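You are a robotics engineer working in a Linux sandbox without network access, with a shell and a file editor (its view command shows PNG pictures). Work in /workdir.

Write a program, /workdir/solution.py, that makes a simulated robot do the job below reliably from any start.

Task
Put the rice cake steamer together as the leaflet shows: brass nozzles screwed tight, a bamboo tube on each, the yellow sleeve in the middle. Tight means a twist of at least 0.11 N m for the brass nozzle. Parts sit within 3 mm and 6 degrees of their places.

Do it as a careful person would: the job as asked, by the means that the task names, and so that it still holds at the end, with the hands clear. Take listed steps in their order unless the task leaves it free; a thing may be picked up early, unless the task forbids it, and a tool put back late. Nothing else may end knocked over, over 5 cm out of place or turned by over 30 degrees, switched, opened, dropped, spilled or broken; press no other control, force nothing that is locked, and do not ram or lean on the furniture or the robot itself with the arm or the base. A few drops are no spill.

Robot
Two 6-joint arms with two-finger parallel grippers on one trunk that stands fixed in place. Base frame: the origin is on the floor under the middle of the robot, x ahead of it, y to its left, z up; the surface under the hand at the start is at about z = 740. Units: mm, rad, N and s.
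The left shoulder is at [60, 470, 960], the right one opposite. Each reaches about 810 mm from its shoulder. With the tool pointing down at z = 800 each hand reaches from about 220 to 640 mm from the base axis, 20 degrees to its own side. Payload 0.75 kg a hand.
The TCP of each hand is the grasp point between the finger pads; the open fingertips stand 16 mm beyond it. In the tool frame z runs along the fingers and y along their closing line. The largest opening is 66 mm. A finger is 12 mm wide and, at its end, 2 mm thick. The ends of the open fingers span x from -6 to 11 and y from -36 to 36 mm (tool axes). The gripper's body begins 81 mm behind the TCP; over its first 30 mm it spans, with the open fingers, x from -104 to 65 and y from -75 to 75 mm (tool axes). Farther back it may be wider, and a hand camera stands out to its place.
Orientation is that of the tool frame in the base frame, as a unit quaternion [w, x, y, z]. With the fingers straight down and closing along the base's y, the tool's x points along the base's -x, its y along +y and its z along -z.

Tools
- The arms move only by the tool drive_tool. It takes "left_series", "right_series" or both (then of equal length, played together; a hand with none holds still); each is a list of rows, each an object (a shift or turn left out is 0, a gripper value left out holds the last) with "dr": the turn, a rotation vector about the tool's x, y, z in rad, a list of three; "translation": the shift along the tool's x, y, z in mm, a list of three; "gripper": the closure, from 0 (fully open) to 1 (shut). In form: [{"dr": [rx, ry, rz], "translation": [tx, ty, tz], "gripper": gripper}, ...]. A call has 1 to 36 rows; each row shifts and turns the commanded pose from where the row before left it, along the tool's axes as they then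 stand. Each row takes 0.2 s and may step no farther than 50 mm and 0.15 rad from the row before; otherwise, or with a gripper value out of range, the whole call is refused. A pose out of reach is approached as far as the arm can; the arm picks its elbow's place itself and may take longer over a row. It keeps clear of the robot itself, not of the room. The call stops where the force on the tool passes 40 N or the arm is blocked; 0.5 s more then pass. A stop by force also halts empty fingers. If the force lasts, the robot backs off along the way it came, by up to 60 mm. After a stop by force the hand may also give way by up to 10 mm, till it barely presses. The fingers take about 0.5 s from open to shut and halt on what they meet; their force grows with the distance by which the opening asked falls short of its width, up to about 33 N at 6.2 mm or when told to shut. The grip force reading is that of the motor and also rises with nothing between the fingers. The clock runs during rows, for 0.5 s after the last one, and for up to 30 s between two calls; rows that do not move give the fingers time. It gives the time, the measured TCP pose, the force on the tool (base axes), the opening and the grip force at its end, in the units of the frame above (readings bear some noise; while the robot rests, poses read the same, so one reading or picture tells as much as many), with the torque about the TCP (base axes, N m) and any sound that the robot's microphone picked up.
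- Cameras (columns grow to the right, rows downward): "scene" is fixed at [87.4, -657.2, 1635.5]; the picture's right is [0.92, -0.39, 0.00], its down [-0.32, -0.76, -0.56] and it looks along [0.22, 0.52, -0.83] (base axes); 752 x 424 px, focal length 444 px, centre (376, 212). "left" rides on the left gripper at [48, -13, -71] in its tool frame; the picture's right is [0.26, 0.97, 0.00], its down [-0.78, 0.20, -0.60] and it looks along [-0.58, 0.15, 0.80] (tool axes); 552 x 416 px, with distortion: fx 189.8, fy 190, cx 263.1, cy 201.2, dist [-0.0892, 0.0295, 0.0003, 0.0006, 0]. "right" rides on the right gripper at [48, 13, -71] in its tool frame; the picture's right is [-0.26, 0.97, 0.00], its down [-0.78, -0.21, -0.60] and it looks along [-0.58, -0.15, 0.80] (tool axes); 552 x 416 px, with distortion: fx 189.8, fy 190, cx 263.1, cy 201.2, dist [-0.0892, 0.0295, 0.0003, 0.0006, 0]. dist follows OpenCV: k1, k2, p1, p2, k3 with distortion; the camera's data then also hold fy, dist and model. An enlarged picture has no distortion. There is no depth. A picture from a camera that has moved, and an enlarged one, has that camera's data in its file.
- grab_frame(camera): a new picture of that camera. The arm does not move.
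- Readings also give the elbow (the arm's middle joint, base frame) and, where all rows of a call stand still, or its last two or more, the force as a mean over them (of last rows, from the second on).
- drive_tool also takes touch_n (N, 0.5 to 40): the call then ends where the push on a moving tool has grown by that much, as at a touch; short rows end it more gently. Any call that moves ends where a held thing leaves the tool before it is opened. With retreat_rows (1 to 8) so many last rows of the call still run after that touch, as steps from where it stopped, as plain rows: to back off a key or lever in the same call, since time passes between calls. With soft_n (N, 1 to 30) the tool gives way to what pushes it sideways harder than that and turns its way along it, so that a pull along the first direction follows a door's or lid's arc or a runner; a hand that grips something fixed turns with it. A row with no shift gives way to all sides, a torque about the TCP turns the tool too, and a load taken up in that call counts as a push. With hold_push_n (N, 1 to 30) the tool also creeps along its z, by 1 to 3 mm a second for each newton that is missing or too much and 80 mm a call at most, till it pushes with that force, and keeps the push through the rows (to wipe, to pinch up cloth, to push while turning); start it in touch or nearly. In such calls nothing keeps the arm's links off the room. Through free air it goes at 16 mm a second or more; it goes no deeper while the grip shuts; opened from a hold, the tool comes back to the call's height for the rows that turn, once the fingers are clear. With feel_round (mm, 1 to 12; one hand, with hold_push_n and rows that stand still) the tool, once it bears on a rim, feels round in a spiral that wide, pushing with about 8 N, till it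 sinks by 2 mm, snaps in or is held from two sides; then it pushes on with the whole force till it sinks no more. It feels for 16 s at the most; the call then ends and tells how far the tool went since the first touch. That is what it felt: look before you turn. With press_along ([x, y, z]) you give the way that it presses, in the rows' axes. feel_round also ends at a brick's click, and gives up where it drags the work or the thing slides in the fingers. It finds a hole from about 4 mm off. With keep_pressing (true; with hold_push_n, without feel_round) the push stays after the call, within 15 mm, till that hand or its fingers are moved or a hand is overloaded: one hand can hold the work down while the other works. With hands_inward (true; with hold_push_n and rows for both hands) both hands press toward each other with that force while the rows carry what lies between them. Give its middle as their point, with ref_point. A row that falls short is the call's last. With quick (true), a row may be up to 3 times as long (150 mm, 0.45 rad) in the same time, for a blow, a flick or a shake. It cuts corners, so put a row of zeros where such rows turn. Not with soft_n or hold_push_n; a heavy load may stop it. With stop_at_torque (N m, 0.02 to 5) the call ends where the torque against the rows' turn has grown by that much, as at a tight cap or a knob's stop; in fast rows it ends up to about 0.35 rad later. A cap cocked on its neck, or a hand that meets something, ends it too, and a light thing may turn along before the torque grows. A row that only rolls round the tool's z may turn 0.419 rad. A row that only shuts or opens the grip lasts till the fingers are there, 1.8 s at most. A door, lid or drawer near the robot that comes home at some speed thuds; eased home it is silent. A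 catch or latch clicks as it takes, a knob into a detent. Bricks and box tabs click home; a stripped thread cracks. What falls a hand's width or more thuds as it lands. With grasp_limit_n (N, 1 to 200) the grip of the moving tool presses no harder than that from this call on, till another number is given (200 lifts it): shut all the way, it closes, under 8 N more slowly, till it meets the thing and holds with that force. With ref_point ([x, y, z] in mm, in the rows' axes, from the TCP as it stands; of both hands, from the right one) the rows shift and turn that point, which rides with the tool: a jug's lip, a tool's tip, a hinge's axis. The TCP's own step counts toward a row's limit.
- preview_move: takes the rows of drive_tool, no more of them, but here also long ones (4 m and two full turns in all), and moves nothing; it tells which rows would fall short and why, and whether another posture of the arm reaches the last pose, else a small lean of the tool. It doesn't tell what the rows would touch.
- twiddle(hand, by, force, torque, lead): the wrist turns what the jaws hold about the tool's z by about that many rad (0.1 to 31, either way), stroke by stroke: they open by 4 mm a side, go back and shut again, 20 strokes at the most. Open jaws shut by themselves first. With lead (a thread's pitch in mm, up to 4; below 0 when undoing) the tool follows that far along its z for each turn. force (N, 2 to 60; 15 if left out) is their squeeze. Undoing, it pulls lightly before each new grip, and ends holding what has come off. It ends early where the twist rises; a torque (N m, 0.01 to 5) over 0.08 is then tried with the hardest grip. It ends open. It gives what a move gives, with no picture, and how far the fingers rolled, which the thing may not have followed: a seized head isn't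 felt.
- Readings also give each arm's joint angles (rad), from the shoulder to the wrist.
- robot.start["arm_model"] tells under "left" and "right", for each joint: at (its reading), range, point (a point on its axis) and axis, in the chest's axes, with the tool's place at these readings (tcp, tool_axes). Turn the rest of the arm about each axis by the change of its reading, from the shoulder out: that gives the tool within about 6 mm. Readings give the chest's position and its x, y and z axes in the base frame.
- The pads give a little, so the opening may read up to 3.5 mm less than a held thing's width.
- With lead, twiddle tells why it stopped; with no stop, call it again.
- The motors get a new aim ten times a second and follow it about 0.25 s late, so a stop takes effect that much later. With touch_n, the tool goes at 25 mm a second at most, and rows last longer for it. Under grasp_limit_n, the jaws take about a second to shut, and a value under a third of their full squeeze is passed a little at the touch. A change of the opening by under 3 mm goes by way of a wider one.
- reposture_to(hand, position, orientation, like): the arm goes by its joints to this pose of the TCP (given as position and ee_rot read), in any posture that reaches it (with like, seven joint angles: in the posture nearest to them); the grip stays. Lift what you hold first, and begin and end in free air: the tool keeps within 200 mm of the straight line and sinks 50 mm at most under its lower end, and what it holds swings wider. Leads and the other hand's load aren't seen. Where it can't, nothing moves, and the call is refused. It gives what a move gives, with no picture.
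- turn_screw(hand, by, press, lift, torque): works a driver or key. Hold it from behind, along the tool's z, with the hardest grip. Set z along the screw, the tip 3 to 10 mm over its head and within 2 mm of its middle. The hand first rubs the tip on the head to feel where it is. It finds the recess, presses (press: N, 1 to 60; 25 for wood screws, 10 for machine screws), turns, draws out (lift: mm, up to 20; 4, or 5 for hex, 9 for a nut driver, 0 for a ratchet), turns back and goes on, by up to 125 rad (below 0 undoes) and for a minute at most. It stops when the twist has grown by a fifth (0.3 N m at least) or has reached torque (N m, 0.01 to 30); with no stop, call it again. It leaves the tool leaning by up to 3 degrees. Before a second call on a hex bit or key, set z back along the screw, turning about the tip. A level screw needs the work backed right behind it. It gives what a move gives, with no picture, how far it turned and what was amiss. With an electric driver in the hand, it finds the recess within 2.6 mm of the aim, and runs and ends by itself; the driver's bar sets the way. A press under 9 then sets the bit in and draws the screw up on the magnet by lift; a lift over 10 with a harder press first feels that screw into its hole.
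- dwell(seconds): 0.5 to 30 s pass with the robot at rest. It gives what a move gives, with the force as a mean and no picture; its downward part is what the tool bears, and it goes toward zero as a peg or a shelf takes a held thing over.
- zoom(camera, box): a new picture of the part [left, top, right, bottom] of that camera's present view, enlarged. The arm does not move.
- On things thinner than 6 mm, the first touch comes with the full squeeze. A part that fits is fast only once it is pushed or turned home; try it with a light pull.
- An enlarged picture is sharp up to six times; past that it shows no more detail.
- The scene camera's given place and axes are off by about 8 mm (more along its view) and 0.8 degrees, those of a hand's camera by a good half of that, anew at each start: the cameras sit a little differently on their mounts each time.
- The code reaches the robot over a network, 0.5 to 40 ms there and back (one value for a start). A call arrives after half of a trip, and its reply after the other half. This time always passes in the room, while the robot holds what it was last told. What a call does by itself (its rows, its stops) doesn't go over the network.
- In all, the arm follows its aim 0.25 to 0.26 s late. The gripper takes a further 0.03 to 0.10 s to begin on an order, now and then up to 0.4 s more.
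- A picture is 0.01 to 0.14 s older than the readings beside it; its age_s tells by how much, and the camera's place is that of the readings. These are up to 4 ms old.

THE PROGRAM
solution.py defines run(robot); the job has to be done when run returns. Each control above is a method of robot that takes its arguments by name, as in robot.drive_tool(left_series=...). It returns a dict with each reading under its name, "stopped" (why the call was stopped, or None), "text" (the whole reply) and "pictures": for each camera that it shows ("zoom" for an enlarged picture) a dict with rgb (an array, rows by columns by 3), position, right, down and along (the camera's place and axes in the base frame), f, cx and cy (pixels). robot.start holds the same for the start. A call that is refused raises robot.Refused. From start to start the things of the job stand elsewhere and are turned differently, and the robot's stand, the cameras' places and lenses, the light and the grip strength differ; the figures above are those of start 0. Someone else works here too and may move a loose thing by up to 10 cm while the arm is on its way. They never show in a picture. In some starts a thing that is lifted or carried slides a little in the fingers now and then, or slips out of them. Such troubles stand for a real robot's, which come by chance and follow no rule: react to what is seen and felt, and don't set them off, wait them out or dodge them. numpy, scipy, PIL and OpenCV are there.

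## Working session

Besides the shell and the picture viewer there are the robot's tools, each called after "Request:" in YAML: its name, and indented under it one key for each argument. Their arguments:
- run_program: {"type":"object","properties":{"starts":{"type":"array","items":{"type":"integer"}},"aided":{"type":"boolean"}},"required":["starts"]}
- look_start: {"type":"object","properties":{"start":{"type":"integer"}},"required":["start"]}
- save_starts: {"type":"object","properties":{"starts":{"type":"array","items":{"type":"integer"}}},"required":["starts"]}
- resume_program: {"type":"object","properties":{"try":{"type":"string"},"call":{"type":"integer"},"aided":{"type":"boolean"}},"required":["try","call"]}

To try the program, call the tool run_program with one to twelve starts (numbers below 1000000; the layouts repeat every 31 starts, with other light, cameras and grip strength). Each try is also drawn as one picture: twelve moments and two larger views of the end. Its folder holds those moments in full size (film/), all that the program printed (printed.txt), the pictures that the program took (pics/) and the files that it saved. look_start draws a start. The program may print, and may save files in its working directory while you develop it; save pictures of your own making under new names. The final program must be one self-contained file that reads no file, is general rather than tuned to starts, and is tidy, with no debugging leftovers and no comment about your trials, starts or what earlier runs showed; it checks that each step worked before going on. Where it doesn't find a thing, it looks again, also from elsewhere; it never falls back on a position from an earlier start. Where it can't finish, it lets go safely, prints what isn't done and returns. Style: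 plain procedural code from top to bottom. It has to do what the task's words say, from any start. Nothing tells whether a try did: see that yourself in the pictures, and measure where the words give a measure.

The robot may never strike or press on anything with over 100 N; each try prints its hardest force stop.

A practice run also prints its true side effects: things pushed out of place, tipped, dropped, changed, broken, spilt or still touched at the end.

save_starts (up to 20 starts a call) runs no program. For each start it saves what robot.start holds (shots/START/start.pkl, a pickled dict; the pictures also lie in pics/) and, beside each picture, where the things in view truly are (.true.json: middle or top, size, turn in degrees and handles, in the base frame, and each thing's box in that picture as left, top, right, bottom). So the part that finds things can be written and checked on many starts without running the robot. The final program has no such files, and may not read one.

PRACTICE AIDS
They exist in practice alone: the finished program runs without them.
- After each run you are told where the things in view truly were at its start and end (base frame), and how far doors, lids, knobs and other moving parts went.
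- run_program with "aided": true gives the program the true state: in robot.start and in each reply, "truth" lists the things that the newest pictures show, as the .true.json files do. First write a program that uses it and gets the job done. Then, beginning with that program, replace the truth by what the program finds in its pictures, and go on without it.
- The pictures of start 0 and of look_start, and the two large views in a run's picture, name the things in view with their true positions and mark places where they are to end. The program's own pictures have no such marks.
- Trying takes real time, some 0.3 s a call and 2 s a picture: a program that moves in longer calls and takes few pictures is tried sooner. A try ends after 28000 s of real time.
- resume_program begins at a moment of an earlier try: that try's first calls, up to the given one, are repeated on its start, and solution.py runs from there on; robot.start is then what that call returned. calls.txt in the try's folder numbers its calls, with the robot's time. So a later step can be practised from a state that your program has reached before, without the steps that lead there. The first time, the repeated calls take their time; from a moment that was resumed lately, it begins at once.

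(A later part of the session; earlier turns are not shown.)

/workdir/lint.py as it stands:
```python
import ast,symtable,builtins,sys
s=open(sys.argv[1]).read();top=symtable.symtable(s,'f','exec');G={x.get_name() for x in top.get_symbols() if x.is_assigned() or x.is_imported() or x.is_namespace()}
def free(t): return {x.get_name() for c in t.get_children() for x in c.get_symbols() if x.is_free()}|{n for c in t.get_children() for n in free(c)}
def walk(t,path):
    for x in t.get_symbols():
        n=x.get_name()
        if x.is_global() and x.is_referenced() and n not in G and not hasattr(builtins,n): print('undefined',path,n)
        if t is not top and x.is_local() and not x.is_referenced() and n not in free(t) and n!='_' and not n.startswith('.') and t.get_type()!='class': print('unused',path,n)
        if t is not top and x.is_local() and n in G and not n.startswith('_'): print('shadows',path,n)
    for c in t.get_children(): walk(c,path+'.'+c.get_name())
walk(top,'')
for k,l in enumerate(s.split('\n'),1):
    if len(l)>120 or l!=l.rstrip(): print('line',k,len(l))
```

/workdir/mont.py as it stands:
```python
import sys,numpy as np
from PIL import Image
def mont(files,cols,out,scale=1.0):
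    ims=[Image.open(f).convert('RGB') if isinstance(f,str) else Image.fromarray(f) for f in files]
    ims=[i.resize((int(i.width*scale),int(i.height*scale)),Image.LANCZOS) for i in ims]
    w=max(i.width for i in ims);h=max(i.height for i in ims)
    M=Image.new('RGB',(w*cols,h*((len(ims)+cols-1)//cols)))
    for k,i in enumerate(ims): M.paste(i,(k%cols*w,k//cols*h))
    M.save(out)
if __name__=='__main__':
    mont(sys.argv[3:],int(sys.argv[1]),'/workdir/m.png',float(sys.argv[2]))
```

Request:
run_program:
  starts: [103,104,105,106,107,108,109]

```text
start 103: the program ran to its end; ended at 922 s after 733 calls; force stops 0; side effects: none; picture: runs/042_start103/film.png
truly, at the start (base frame, mm): steamer boiler middle [441.0, -40.0, 772.0], turned -86.0 degrees; steamer lid middle [432.0, 296.0, 764.0], turned -99.0 degrees; bamboo tube middle [302.0, -432.0, 795.0], turned 177.0 degrees; red rattan sleeve middle [262.0, -241.0, 777.0], turned 123.0 degrees; bamboo tube middle [451.0, -442.0, 795.0], turned 84.0 degrees; yellow rattan sleeve middle [423.0, -353.0, 777.0], turned -47.0 degrees; bamboo tube middle [356.0, -232.0, 805.0], turned 163.0 degrees; green rattan sleeve middle [282.0, -122.0, 767.0], turned 134.0 degrees; brass nozzle middle [328.0, 20.0, 757.0], turned 53.0 degrees; brass nozzle middle [303.0, 99.0, 757.0], turned 41.0 degrees; brass nozzle middle [314.0, 330.0, 767.0], turned 132.0 degrees; tube board middle [360.0, -305.0, 756.0], turned -90.0 degrees; nozzle board middle [393.0, 303.0, 756.0], turned -99.0 degrees
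truly, at the end (base frame, mm): steamer boiler middle [441.0, -37.0, 772.0], turned -87.0 degrees; steamer lid middle [441.0, -37.0, 811.0], turned -88.0 degrees; bamboo tube middle [445.0, -106.0, 875.0], turned -110.0 degrees; red rattan sleeve middle [438.0, 33.0, 848.0], turned -40.0 degrees; bamboo tube middle [442.0, -36.0, 875.0], turned -180.0 degrees; yellow rattan sleeve middle [443.0, -36.0, 848.0], turned 15.0 degrees; bamboo tube middle [437.0, 33.0, 875.0], turned -136.0 degrees; green rattan sleeve middle [445.0, -105.0, 848.0], turned 104.0 degrees; brass nozzle middle [444.0, -107.0, 826.0], turned 33.0 degrees; brass nozzle middle [441.0, -37.0, 826.0], turned -40.0 degrees; brass nozzle middle [438.0, 33.0, 826.0], turned 113.0 degrees; tube board middle [360.0, -305.0, 756.0], turned -90.0 degrees; nozzle board middle [393.0, 303.0, 756.0], turned -99.0 degrees
The steamer is put together.

start 104: the program ran to its end; ended at 1011 s after 772 calls; force stops 0; side effects: none; picture: runs/042_start104/film.png
truly, at the start (base frame, mm): steamer boiler middle [506.0, -101.0, 772.0], turned 25.0 degrees; steamer lid middle [530.0, 192.0, 764.0], turned -104.0 degrees; bamboo tube middle [396.0, -311.0, 805.0], turned 55.0 degrees; red rattan sleeve middle [318.0, -354.0, 767.0], turned 143.0 degrees; bamboo tube middle [316.0, -185.0, 795.0], turned 53.0 degrees; yellow rattan sleeve middle [588.0, -345.0, 767.0], turned -167.0 degrees; bamboo tube middle [398.0, -261.0, 805.0], turned -6.0 degrees; green rattan sleeve middle [427.0, -373.0, 777.0], turned -78.0 degrees; brass nozzle middle [452.0, 366.0, 763.0], turned 14.0 degrees; brass nozzle middle [415.0, 267.0, 767.0], turned -99.0 degrees; brass nozzle middle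 [358.0, 149.0, 767.0], turned -90.0 degrees; tube board middle [455.0, -346.0, 756.0], turned -91.0 degrees; nozzle board middle [491.0, 202.0, 756.0], turned -104.0 degrees
truly, at the end (base frame, mm): steamer boiler middle [366.0, -53.0, 772.0], turned 81.0 degrees; steamer lid middle [366.0, -53.0, 811.0], turned -99.0 degrees; bamboo tube middle [355.0, -122.0, 875.0], turned 96.0 degrees; red rattan sleeve middle [378.0, 15.0, 848.0], turned -17.0 degrees; bamboo tube middle [378.0, 16.0, 875.0], turned 96.0 degrees; yellow rattan sleeve middle [366.0, -53.0, 848.0], turned -167.0 degrees; bamboo tube middle [367.0, -53.0, 875.0], turned 54.0 degrees; green rattan sleeve middle [355.0, -122.0, 848.0], turned -58.0 degrees; brass nozzle middle [378.0, 16.0, 826.0], turned -58.0 degrees; brass nozzle middle [366.0, -53.0, 826.0], turned 163.0 degrees; brass nozzle middle [355.0, -122.0, 826.0], turned -169.0 degrees; tube board middle [455.0, -346.0, 756.0], turned -91.0 degrees
The steamer is put together.

start 105: the program ran to its end; ended at 988 s after 788 calls; force stops 0; side effects: none; picture: runs/042_start105/film.png
truly, at the start (base frame, mm): steamer boiler middle [499.0, -30.0, 772.0], turned -93.0 degrees; steamer lid middle [459.0, 266.0, 764.0], turned -91.0 degrees; bamboo tube middle [309.0, 37.0, 795.0], turned -150.0 degrees; red rattan sleeve middle [437.0, -447.0, 767.0], turned -27.0 degrees; bamboo tube middle [296.0, -139.0, 795.0], turned -79.0 degrees; yellow rattan sleeve middle [469.0, -263.0, 777.0], turned 3.0 degrees; bamboo tube middle [556.0, -295.0, 795.0], turned -68.0 degrees; green rattan sleeve middle [286.0, -438.0, 767.0], turned -161.0 degrees; brass nozzle middle [270.0, 409.0, 757.0], turned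 25.0 degrees; brass nozzle middle [362.0, 435.0, 757.0], turned 176.0 degrees; brass nozzle middle [362.0, -97.0, 757.0], turned 144.0 degrees; nozzle board middle [419.0, 267.0, 756.0], turned -91.0 degrees; tube board middle [410.0, -305.0, 756.0], turned -90.0 degrees
truly, at the end (base frame, mm): steamer boiler middle [396.0, -19.0, 772.0], turned -92.0 degrees; steamer lid middle [396.0, -18.0, 811.0], turned -92.0 degrees; bamboo tube middle [398.0, 52.0, 875.0], turned -151.0 degrees; red rattan sleeve middle [397.0, 52.0, 848.0], turned 53.0 degrees; bamboo tube middle [392.0, -88.0, 875.0], turned -114.0 degrees; yellow rattan sleeve middle [395.0, -16.0, 848.0], turned 44.0 degrees; bamboo tube middle [395.0, -17.0, 875.0], turned -50.0 degrees; green rattan sleeve middle [392.0, -88.0, 848.0], turned -61.0 degrees; brass nozzle middle [398.0, 52.0, 826.0], turned 55.0 degrees; brass nozzle middle [396.0, -18.0, 826.0], turned 96.0 degrees; brass nozzle middle [393.0, -88.0, 826.0], turned 131.0 degrees; tube board middle [410.0, -305.0, 756.0], turned -90.0 degrees; nozzle board middle [419.0, 267.0, 756.0], turned -91.0 degrees
The steamer is put together.

start 106: the program ran to its end; ended at 1237 s after 947 calls; force stops 0; side effects: none; picture: runs/042_start106/film.png
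truly, at the start (base frame, mm): steamer boiler middle [513.0, -132.0, 772.0], turned -11.0 degrees; steamer lid middle [536.0, 211.0, 764.0], turned -101.0 degrees; bamboo tube middle [332.0, -100.0, 795.0], turned -26.0 degrees; red rattan sleeve middle [586.0, -362.0, 767.0], turned -153.0 degrees; bamboo tube middle [449.0, -273.0, 805.0], turned -54.0 degrees; yellow rattan sleeve middle [353.0, -431.0, 777.0], turned -165.0 degrees; bamboo tube middle [589.0, -294.0, 795.0], turned -83.0 degrees; green rattan sleeve middle [532.0, -453.0, 777.0], turned -142.0 degrees; brass nozzle middle [392.0, 257.0, 767.0], turned 27.0 degrees; brass nozzle middle [415.0, 6.0, 757.0], turned -45.0 degrees; brass nozzle middle [326.0, 125.0, 757.0], turned 34.0 degrees; nozzle board middle [497.0, 219.0, 756.0], turned -101.0 degrees; tube board middle [456.0, -354.0, 756.0], turned -89.0 degrees
truly, at the end (base frame, mm): steamer boiler middle [370.0, -41.0, 772.0], turned -90.0 degrees; steamer lid middle [370.0, -41.0, 811.0], turned -90.0 degrees; bamboo tube middle [370.0, -112.0, 875.0], turned -70.0 degrees; red rattan sleeve middle [369.0, 28.0, 848.0], turned -103.0 degrees; bamboo tube middle [370.0, -41.0, 875.0], turned -51.0 degrees; yellow rattan sleeve middle [370.0, -40.0, 848.0], turned -95.0 degrees; bamboo tube middle [370.0, 29.0, 875.0], turned -51.0 degrees; green rattan sleeve middle [371.0, -113.0, 848.0], turned -101.0 degrees; brass nozzle middle [370.0, 29.0, 826.0], turned 9.0 degrees; brass nozzle middle [370.0, -111.0, 826.0], turned 38.0 degrees; brass nozzle middle [370.0, -41.0, 826.0], turned 24.0 degrees; tube board middle [464.0, -352.0, 756.0], turned -86.0 degrees
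While sliding the boiler: the boiler isn't seen where it should be.
While putting the sleeves on: the fingers didn't close on the red sleeve.
The steamer is put together.

start 107: the program ran to its end; ended at 1041 s after 826 calls; force stops 0; side effects: none; picture: runs/042_start107/film.png
truly, at the start (base frame, mm): steamer boiler middle [540.0, 125.0, 772.0], turned -90.0 degrees; steamer lid middle [532.0, 459.0, 764.0], turned -88.0 degrees; bamboo tube middle [353.0, -292.0, 795.0], turned 55.0 degrees; red rattan sleeve middle [313.0, -59.0, 767.0], turned 116.0 degrees; bamboo tube middle [631.0, 102.0, 795.0], turned 156.0 degrees; yellow rattan sleeve middle [501.0, -325.0, 767.0], turned -74.0 degrees; bamboo tube middle [356.0, -138.0, 805.0], turned 23.0 degrees; green rattan sleeve middle [502.0, -89.0, 777.0], turned 48.0 degrees; brass nozzle middle [391.0, 223.0, 757.0], turned 5.0 degrees; brass nozzle middle [322.0, 562.0, 757.0], turned 2.0 degrees; brass nozzle middle [442.0, 114.0, 757.0], turned -125.0 degrees; nozzle board middle [492.0, 457.0, 756.0], turned -88.0 degrees; tube board middle [455.0, -159.0, 756.0], turned -87.0 degrees; steamer leaflet middle [802.0, 88.0, 873.0], turned -80.0 degrees
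truly, at the end (base frame, mm): steamer boiler middle [393.0, 83.0, 772.0], turned -132.0 degrees; steamer lid middle [393.0, 83.0, 811.0], turned -132.0 degrees; bamboo tube middle [393.0, 83.0, 875.0], turned 161.0 degrees; red rattan sleeve middle [440.0, 136.0, 848.0], turned -5.0 degrees; bamboo tube middle [345.0, 31.0, 875.0], turned 141.0 degrees; yellow rattan sleeve middle [392.0, 83.0, 848.0], turned -103.0 degrees; bamboo tube middle [440.0, 135.0, 875.0], turned 61.0 degrees; green rattan sleeve middle [344.0, 30.0, 848.0], turned 70.0 degrees; brass nozzle middle [346.0, 31.0, 826.0], turned -16.0 degrees; brass nozzle middle [440.0, 135.0, 826.0], turned -64.0 degrees; brass nozzle middle [393.0, 83.0, 826.0], turned -152.0 degrees; nozzle board middle [492.0, 457.0, 756.0], turned -88.0 degrees; red tea towel middle [502.0, -646.0, 762.0]
The steamer is put together.

start 108: the program ran to its end; ended at 1082 s after 858 calls; force stops 0; side effects: none; picture: runs/042_start108/film.png
truly, at the start (base frame, mm): steamer boiler middle [505.0, -13.0, 772.0], turned -4.0 degrees; steamer lid middle [517.0, 223.0, 764.0], turned -105.0 degrees; bamboo tube middle [620.0, -245.0, 795.0], turned -153.0 degrees; red rattan sleeve middle [352.0, -436.0, 777.0], turned 102.0 degrees; bamboo tube middle [533.0, -421.0, 805.0], turned 75.0 degrees; yellow rattan sleeve middle [595.0, -397.0, 767.0], turned 57.0 degrees; bamboo tube middle [447.0, -345.0, 805.0], turned -125.0 degrees; green rattan sleeve middle [392.0, -204.0, 767.0], turned 176.0 degrees; brass nozzle middle [396.0, 339.0, 767.0], turned 165.0 degrees; brass nozzle middle [325.0, 227.0, 762.0], turned -83.0 degrees; brass nozzle middle [412.0, -123.0, 757.0], turned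 -151.0 degrees; tube board middle [460.0, -355.0, 756.0], turned -90.0 degrees; nozzle board middle [478.0, 233.0, 756.0], turned -105.0 degrees
truly, at the end (base frame, mm): steamer boiler middle [374.0, -32.0, 772.0], turned -91.0 degrees; steamer lid middle [373.0, -32.0, 811.0], turned -91.0 degrees; bamboo tube middle [374.0, 38.0, 875.0], turned -113.0 degrees; red rattan sleeve middle [374.0, 38.0, 848.0], turned 172.0 degrees; bamboo tube middle [373.0, -31.0, 875.0], turned 105.0 degrees; yellow rattan sleeve middle [374.0, -30.0, 848.0], turned 76.0 degrees; bamboo tube middle [372.0, -102.0, 875.0], turned -116.0 degrees; green rattan sleeve middle [372.0, -103.0, 848.0], turned -154.0 degrees; brass nozzle middle [373.0, -32.0, 826.0], turned 124.0 degrees; brass nozzle middle [374.0, 38.0, 826.0], turned -95.0 degrees; brass nozzle middle [372.0, -102.0, 826.0], turned -140.0 degrees; tube board middle [460.0, -355.0, 756.0], turned -90.0 degrees
The steamer is put together.

start 109: the program ran to its end; ended at 1070 s after 850 calls; force stops 0; side effects: none; picture: runs/042_start109/film.png
truly, at the start (base frame, mm): steamer boiler middle [590.0, -25.0, 772.0], turned -90.0 degrees; steamer lid middle [543.0, 287.0, 764.0], turned -92.0 degrees; bamboo tube middle [498.0, -132.0, 795.0], turned 123.0 degrees; red rattan sleeve middle [668.0, -197.0, 767.0], turned -67.0 degrees; bamboo tube middle [661.0, -279.0, 795.0], turned 163.0 degrees; yellow rattan sleeve middle [450.0, -29.0, 767.0], turned -20.0 degrees; bamboo tube middle [445.0, -444.0, 795.0], turned -173.0 degrees; green rattan sleeve middle [456.0, -341.0, 777.0], turned -71.0 degrees; brass nozzle middle [397.0, 104.0, 757.0], turned -93.0 degrees;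 brass nozzle middle [355.0, 298.0, 757.0], turned -166.0 degrees; brass nozzle middle [424.0, 399.0, 767.0], turned -87.0 degrees; tube board middle [485.0, -293.0, 756.0], turned -89.0 degrees; nozzle board middle [503.0, 289.0, 756.0], turned -92.0 degrees
truly, at the end (base frame, mm): steamer boiler middle [405.0, -28.0, 772.0], turned -90.0 degrees; steamer lid middle [405.0, -28.0, 811.0], turned -91.0 degrees; bamboo tube middle [404.0, -28.0, 875.0], turned 134.0 degrees; red rattan sleeve middle [406.0, 41.0, 848.0], turned -68.0 degrees; bamboo tube middle [405.0, 42.0, 875.0], turned -155.0 degrees; yellow rattan sleeve middle [404.0, -29.0, 848.0], turned -60.0 degrees; bamboo tube middle [403.0, -98.0, 875.0], turned -109.0 degrees; green rattan sleeve middle [404.0, -98.0, 848.0], turned -61.0 degrees; brass nozzle middle [404.0, -98.0, 826.0], turned 166.0 degrees; brass nozzle middle [405.0, 42.0, 826.0], turned 175.0 degrees; brass nozzle middle [405.0, -28.0, 826.0], turned 177.0 degrees; tube board middle [485.0, -293.0, 756.0], turned -89.0 degrees; nozzle board middle [503.0, 289.0, 756.0], turned -92.0 degrees
The steamer is put together.
```

```bash
cd /workdir; cmp solution.py final_041.py && echo same; python lint.py solution.py | grep -v "^unused\|^shadows"; awk 'length>120' solution.py; grep -n -i "open(\|pickle\|truth\|imwrite\|debug\|trial\|start [0-9]\|run [0-9]" solution.py; grep -n "print(" solution.py; ls runs/042_start106/pics | grep png | tr '\n' ' '; echo; awk '{print $1,$2,$4}' runs/042_start106/calls.txt | grep -v "drive_tool\|dwell" | tr '\n' ';' | cut -c1-3500; head -c 600 runs/042_start106/calls.txt
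```

```text
same
2220:        print(f"While setting down the {S.held}: {trouble}.")
2226:        print(f"While lifting the hand: {trouble}.")
2256:                print("The steamer is put together.")
2261:            print(f"While {doing}: {trouble}.")
2268:    print(f"Not done: {what_is_left()}.")
000_left.png 000_right.png 000_scene.png 005_left.png 008_left.png 012_left.png 015_left.png 019_left.png 022_left.png 026_left.png 030_left.png 033_left.png 037_left.png 041_right.png 044_right.png 048_right.png 051_right.png 055_right.png 059_right.png 062_right.png 066_right.png 069_right.png 073_right.png 080_zoom.png 096_zoom.png 1004_zoom.png 108_zoom.png 115_zoom.png 129_zoom.png 139_zoom.png 146_zoom.png 152_left.png 155_left.png 158_left.png 162_left.png 165_left.png 168_left.png 172_left.png 175_left.png 178_left.png 182_left.png 186_right.png 189_right.png 193_right.png 196_right.png 199_right.png 202_right.png 206_right.png 209_right.png 212_right.png 216_right.png 220_zoom.png 240_zoom.png 246_zoom.png 256_zoom.png 260_zoom.png 278_zoom.png 282_zoom.png 289_zoom.png 301_zoom.png 315_zoom.png 320_zoom.png 338_zoom.png 358_zoom.png 381_zoom.png 405_zoom.png 426_zoom.png 434_zoom.png 443_zoom.png 456_zoom.png 465_zoom.png 487_zoom.png 510_zoom.png 533_zoom.png 559_zoom.png 575_zoom.png 585_zoom.png 594_zoom.png 605_zoom.png 611_zoom.png 630_zoom.png 650_zoom.png 672_zoom.png 695_zoom.png 714_zoom.png 721_zoom.png 730_zoom.png 745_zoom.png 751_zoom.png 759_zoom.png 775_zoom.png 781_zoom.png 789_zoom.png 804_zoom.png 810_zoom.png 819_zoom.png 840_zoom.png 847_zoom.png 856_zoom.png 878_zoom.png 884_zoom.png 895_left.png 898_left.png 902_left.png 905_left.png 908_left.png 911_left.png 914_left.png 917_left.png 920_left.png 923_left.png 927_right.png 930_right.png 934_right.png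 937_right.png 941_right.png 944_right.png 947_right.png 950_right.png 953_right.png 956_right.png 959_zoom.png 965_zoom.png 978_zoom.png 999_zoom.png 
4 6.0 grab_frame;7 9.2 grab_frame;10 12.2 grab_frame;13 15.3 grab_frame;16 21.1 grab_frame;19 25.1 grab_frame;22 28.1 grab_frame;25 31.0 grab_frame;28 35.6 grab_frame;31 39.8 grab_frame;34 43.8 grab_frame;37 47.0 grab_frame;40 50.0 grab_frame;43 53.3 grab_frame;46 58.9 grab_frame;49 62.9 grab_frame;52 65.9 grab_frame;55 68.9 grab_frame;58 73.5 grab_frame;61 77.6 grab_frame;66 109.8 zoom;80 128.4 zoom;90 138.0 zoom;96 148.5 zoom;108 167.0 zoom;117 175.4 zoom;123 186.6 zoom;128 195.2 grab_frame;131 198.4 grab_frame;134 201.6 grab_frame;137 204.6 grab_frame;140 209.2 grab_frame;143 213.2 grab_frame;146 217.3 grab_frame;149 220.3 grab_frame;152 226.1 grab_frame;155 229.9 grab_frame;159 234.7 grab_frame;162 237.9 grab_frame;165 241.1 grab_frame;168 244.1 grab_frame;171 248.6 grab_frame;174 252.6 grab_frame;177 256.8 grab_frame;180 259.8 grab_frame;183 265.6 grab_frame;186 269.4 grab_frame;190 283.5 zoom;208 313.2 zoom;213 324.0 zoom;222 335.5 zoom;226 340.1 zoom;243 361.1 zoom;247 370.3 zoom;253 381.5 zoom;265 397.7 zoom;278 409.8 zoom;283 414.7 zoom;300 434.9 zoom;319 456.1 zoom;341 479.9 zoom;364 502.1 zoom;384 521.3 zoom;392 539.0 zoom;400 550.5 zoom;413 562.6 zoom;421 580.9 zoom;443 605.7 zoom;465 629.5 zoom;487 653.1 zoom;512 677.8 zoom;528 692.8 zoom;537 716.2 zoom;546 727.7 zoom;557 738.0 zoom;563 750.6 zoom;581 771.5 zoom;600 792.3 zoom;622 816.4 zoom;644 837.6 zoom;663 857.0 zoom;670 871.5 zoom;678 884.0 zoom;693 898.3 zoom;699 906.4 zoom;707 918.8 zoom;722 933.1 zoom;728 940.4 zoom;736 950.9 zoom;751 965.2 zoom;757 974.3 zoom;765 987.0 zoom;786 1006.5 zoom;793 1024.0 zoom;801 1038.6 zoom;823 1059.3 zoom;829 1073.1 zoom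;839 1093.5 grab_frame;842 1096.9 grab_frame;846 1101.0 grab_frame;849 1104.4 grab_frame;852 1109.6 grab_frame;855 1113.2 grab_frame;858 1117.4 grab_frame;861 1120.4 grab_frame;864 1126.2 grab_frame;867 1129.6 grab_frame;871 1134.7 grab_frame;874 1138.1 grab_frame;878 1142.2 grab_frame;881 1145.6 grab_frame;884 1150.8 grab_frame;887 1154.4 grab_frame;890 1158.6 grab_frame;893 1161.6 grab_frame;896 1167.4 grab_frame;899 1170.8 grab_frame;902 1178.4 zoom;908 1188.5 zoom;921 1207.2 zoom;941 1225.9 zoom;946 1233.1 zoom;
1 3.0 s drive_tool
2 5.0 s drive_tool
3 6.0 s dwell
4 6.0 s grab_frame
5 8.1 s drive_tool
6 9.2 s dwell
7 9.2 s grab_frame
8 11.1 s drive_tool
9 12.1 s dwell
10 12.2 s grab_frame
11 14.3 s drive_tool
12 15.3 s dwell
13 15.3 s grab_frame
14 20.1 s drive_tool
15 21.1 s dwell
16 21.1 s grab_frame
17 24.1 s drive_tool
18 25.1 s dwell
19 25.1 s grab_frame
20 27.0 s drive_tool
21 28.0 s dwell
22 28.1 s grab_frame
23 30.0 s drive_tool
24 31.0 s dwell
25 31.0 s grab_frame
26 34.6 s drive_tool
27 35.6 s dwell
28 35.6 s grab_frame
29 38.8 s drive_tool
30 39.8 s dwell
31 39.8 s grab_frame
32 42.8 s drive
```

View /workdir/runs/042_start106/film.png

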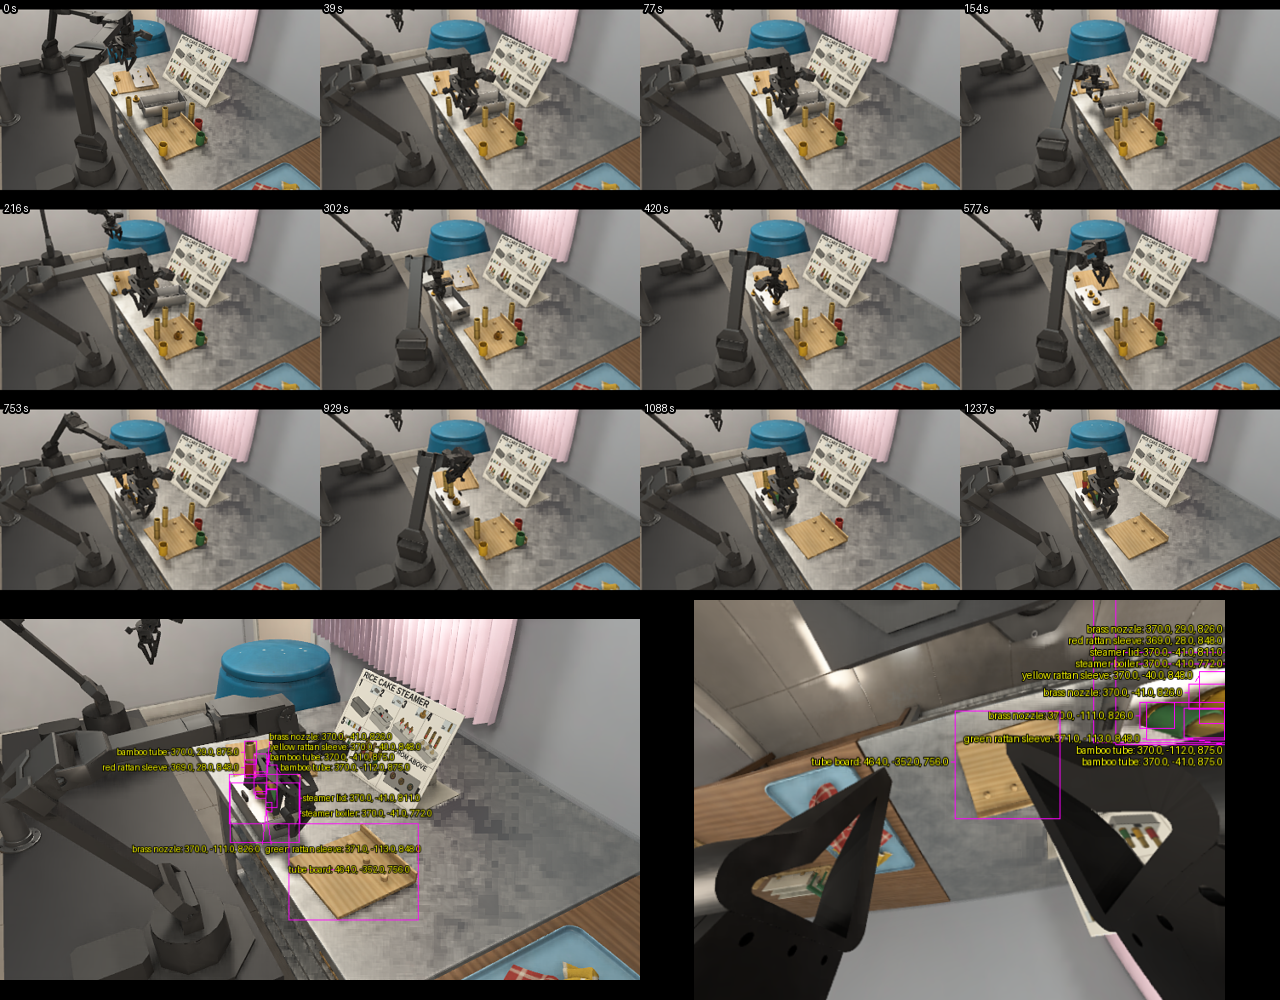

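```bash
cd /workdir && P=runs/042_start106/pics; python mont.py 3 0.8 $P/840_zoom.png $P/847_zoom.png $P/856_zoom.png $P/878_zoom.png $P/884_zoom.png $P/965_zoom.png $P/146_zoom.png runs/041_start37/pics/683_zoom.png $P/978_zoom.png; sed -n '826,838p' runs/042_start106/calls.txt
```

```text
826 1069.9 s drive_tool
827 1072.1 s drive_tool
828 1073.1 s dwell
829 1073.1 s zoom
830 1075.1 s drive_tool
831 1076.0 s drive_tool
832 1081.5 s drive_tool
833 1082.5 s drive_tool
834 1084.2 s drive_tool
835 1088.3 s drive_tool
836 1089.3 s drive_tool
837 1092.5 s drive_tool
838 1093.5 s dwell
```

View /workdir/m.png

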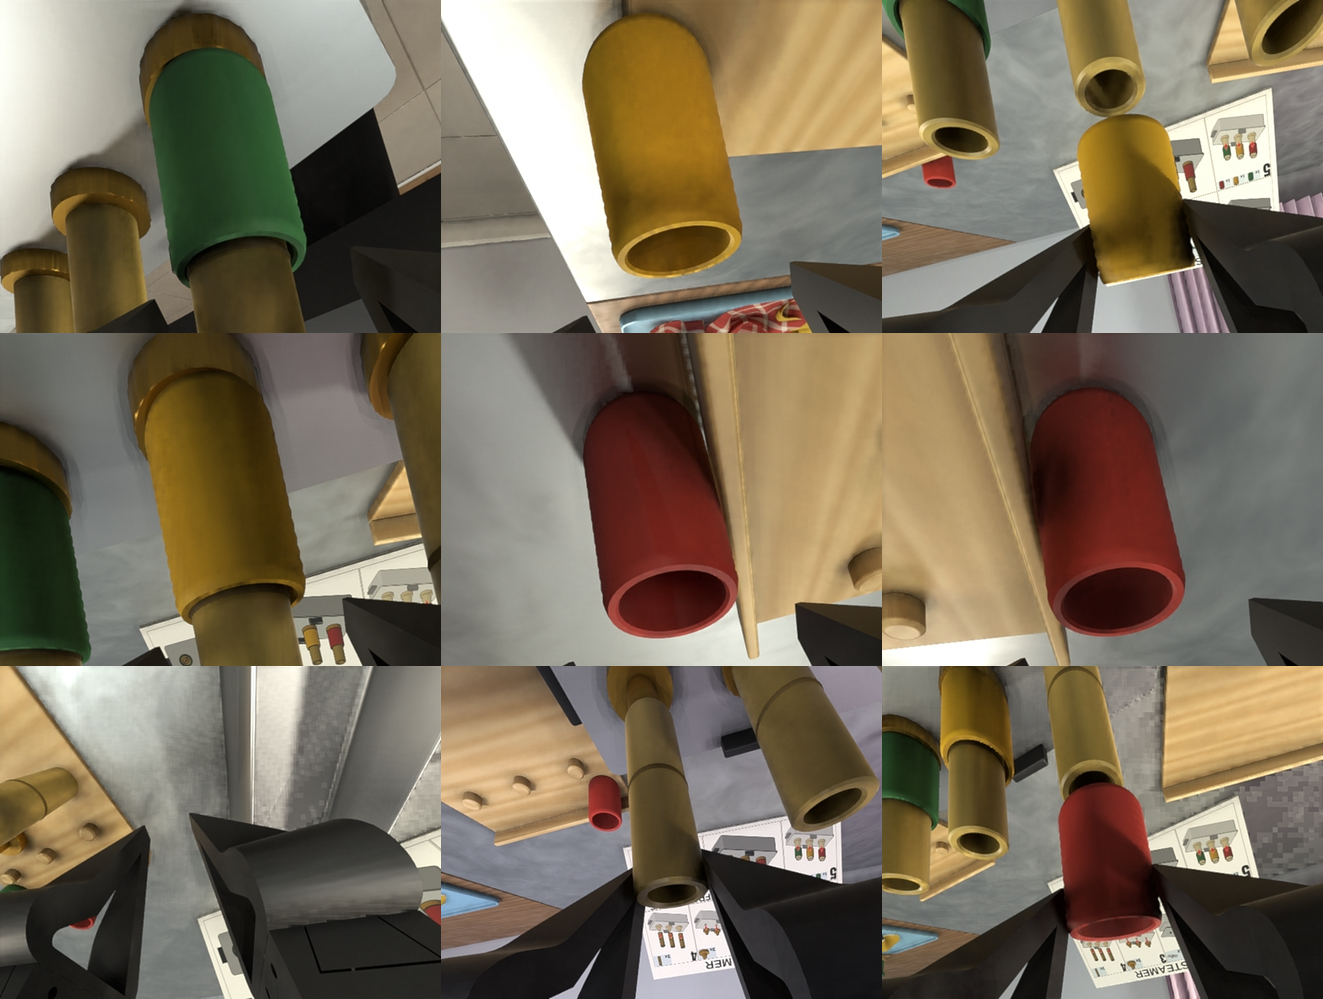

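```bash
cd /workdir && ls runs/042_start106/film; P=runs/042_start106; python mont.py 2 1 $(ls $P/film/* | sed -n '10,11p') $P/pics/941_right.png $P/pics/944_right.png
```

```text
00_0s.png
01_39s.png
02_77s.png
03_154s.png
04_216s.png
05_302s.png
06_420s.png
07_577s.png
08_753s.png
09_929s.png
10_1088s.png
11_1237s.png
```

View /workdir/m.png

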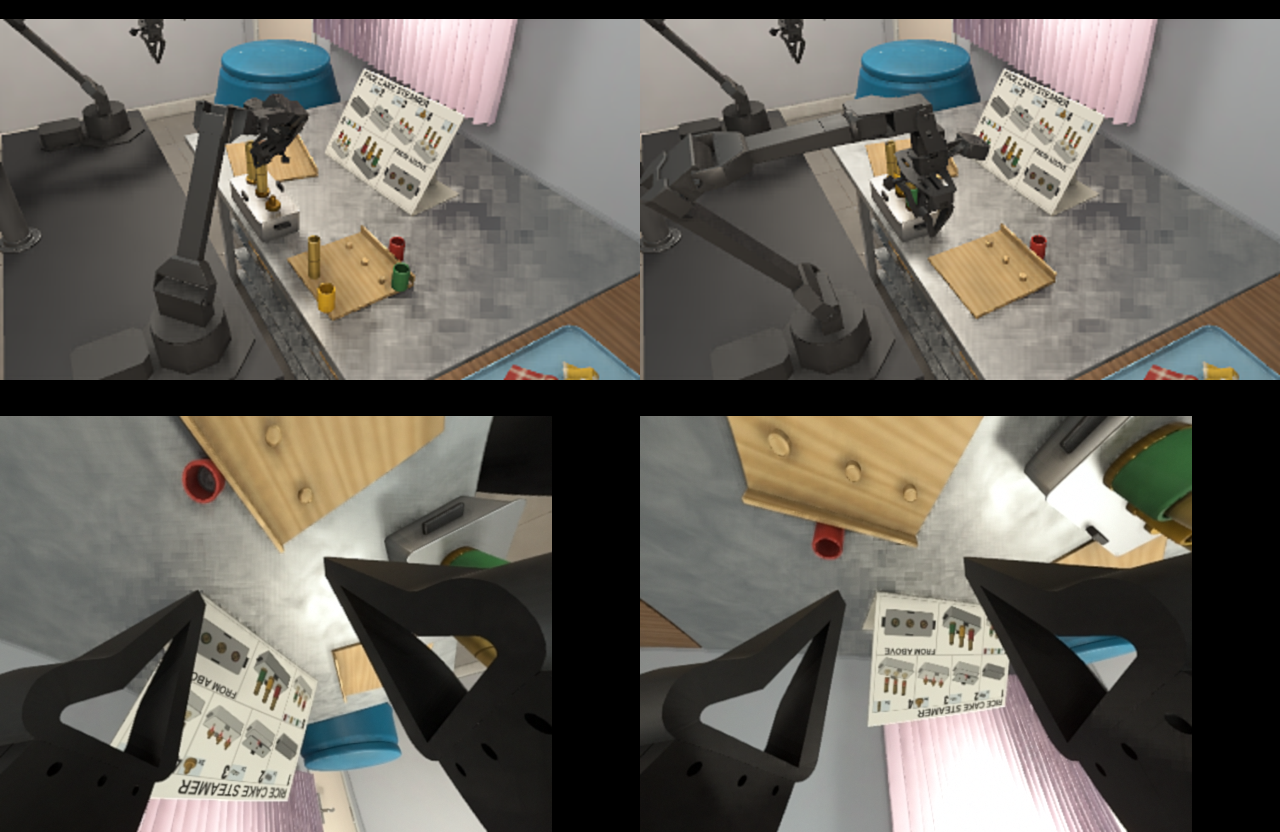

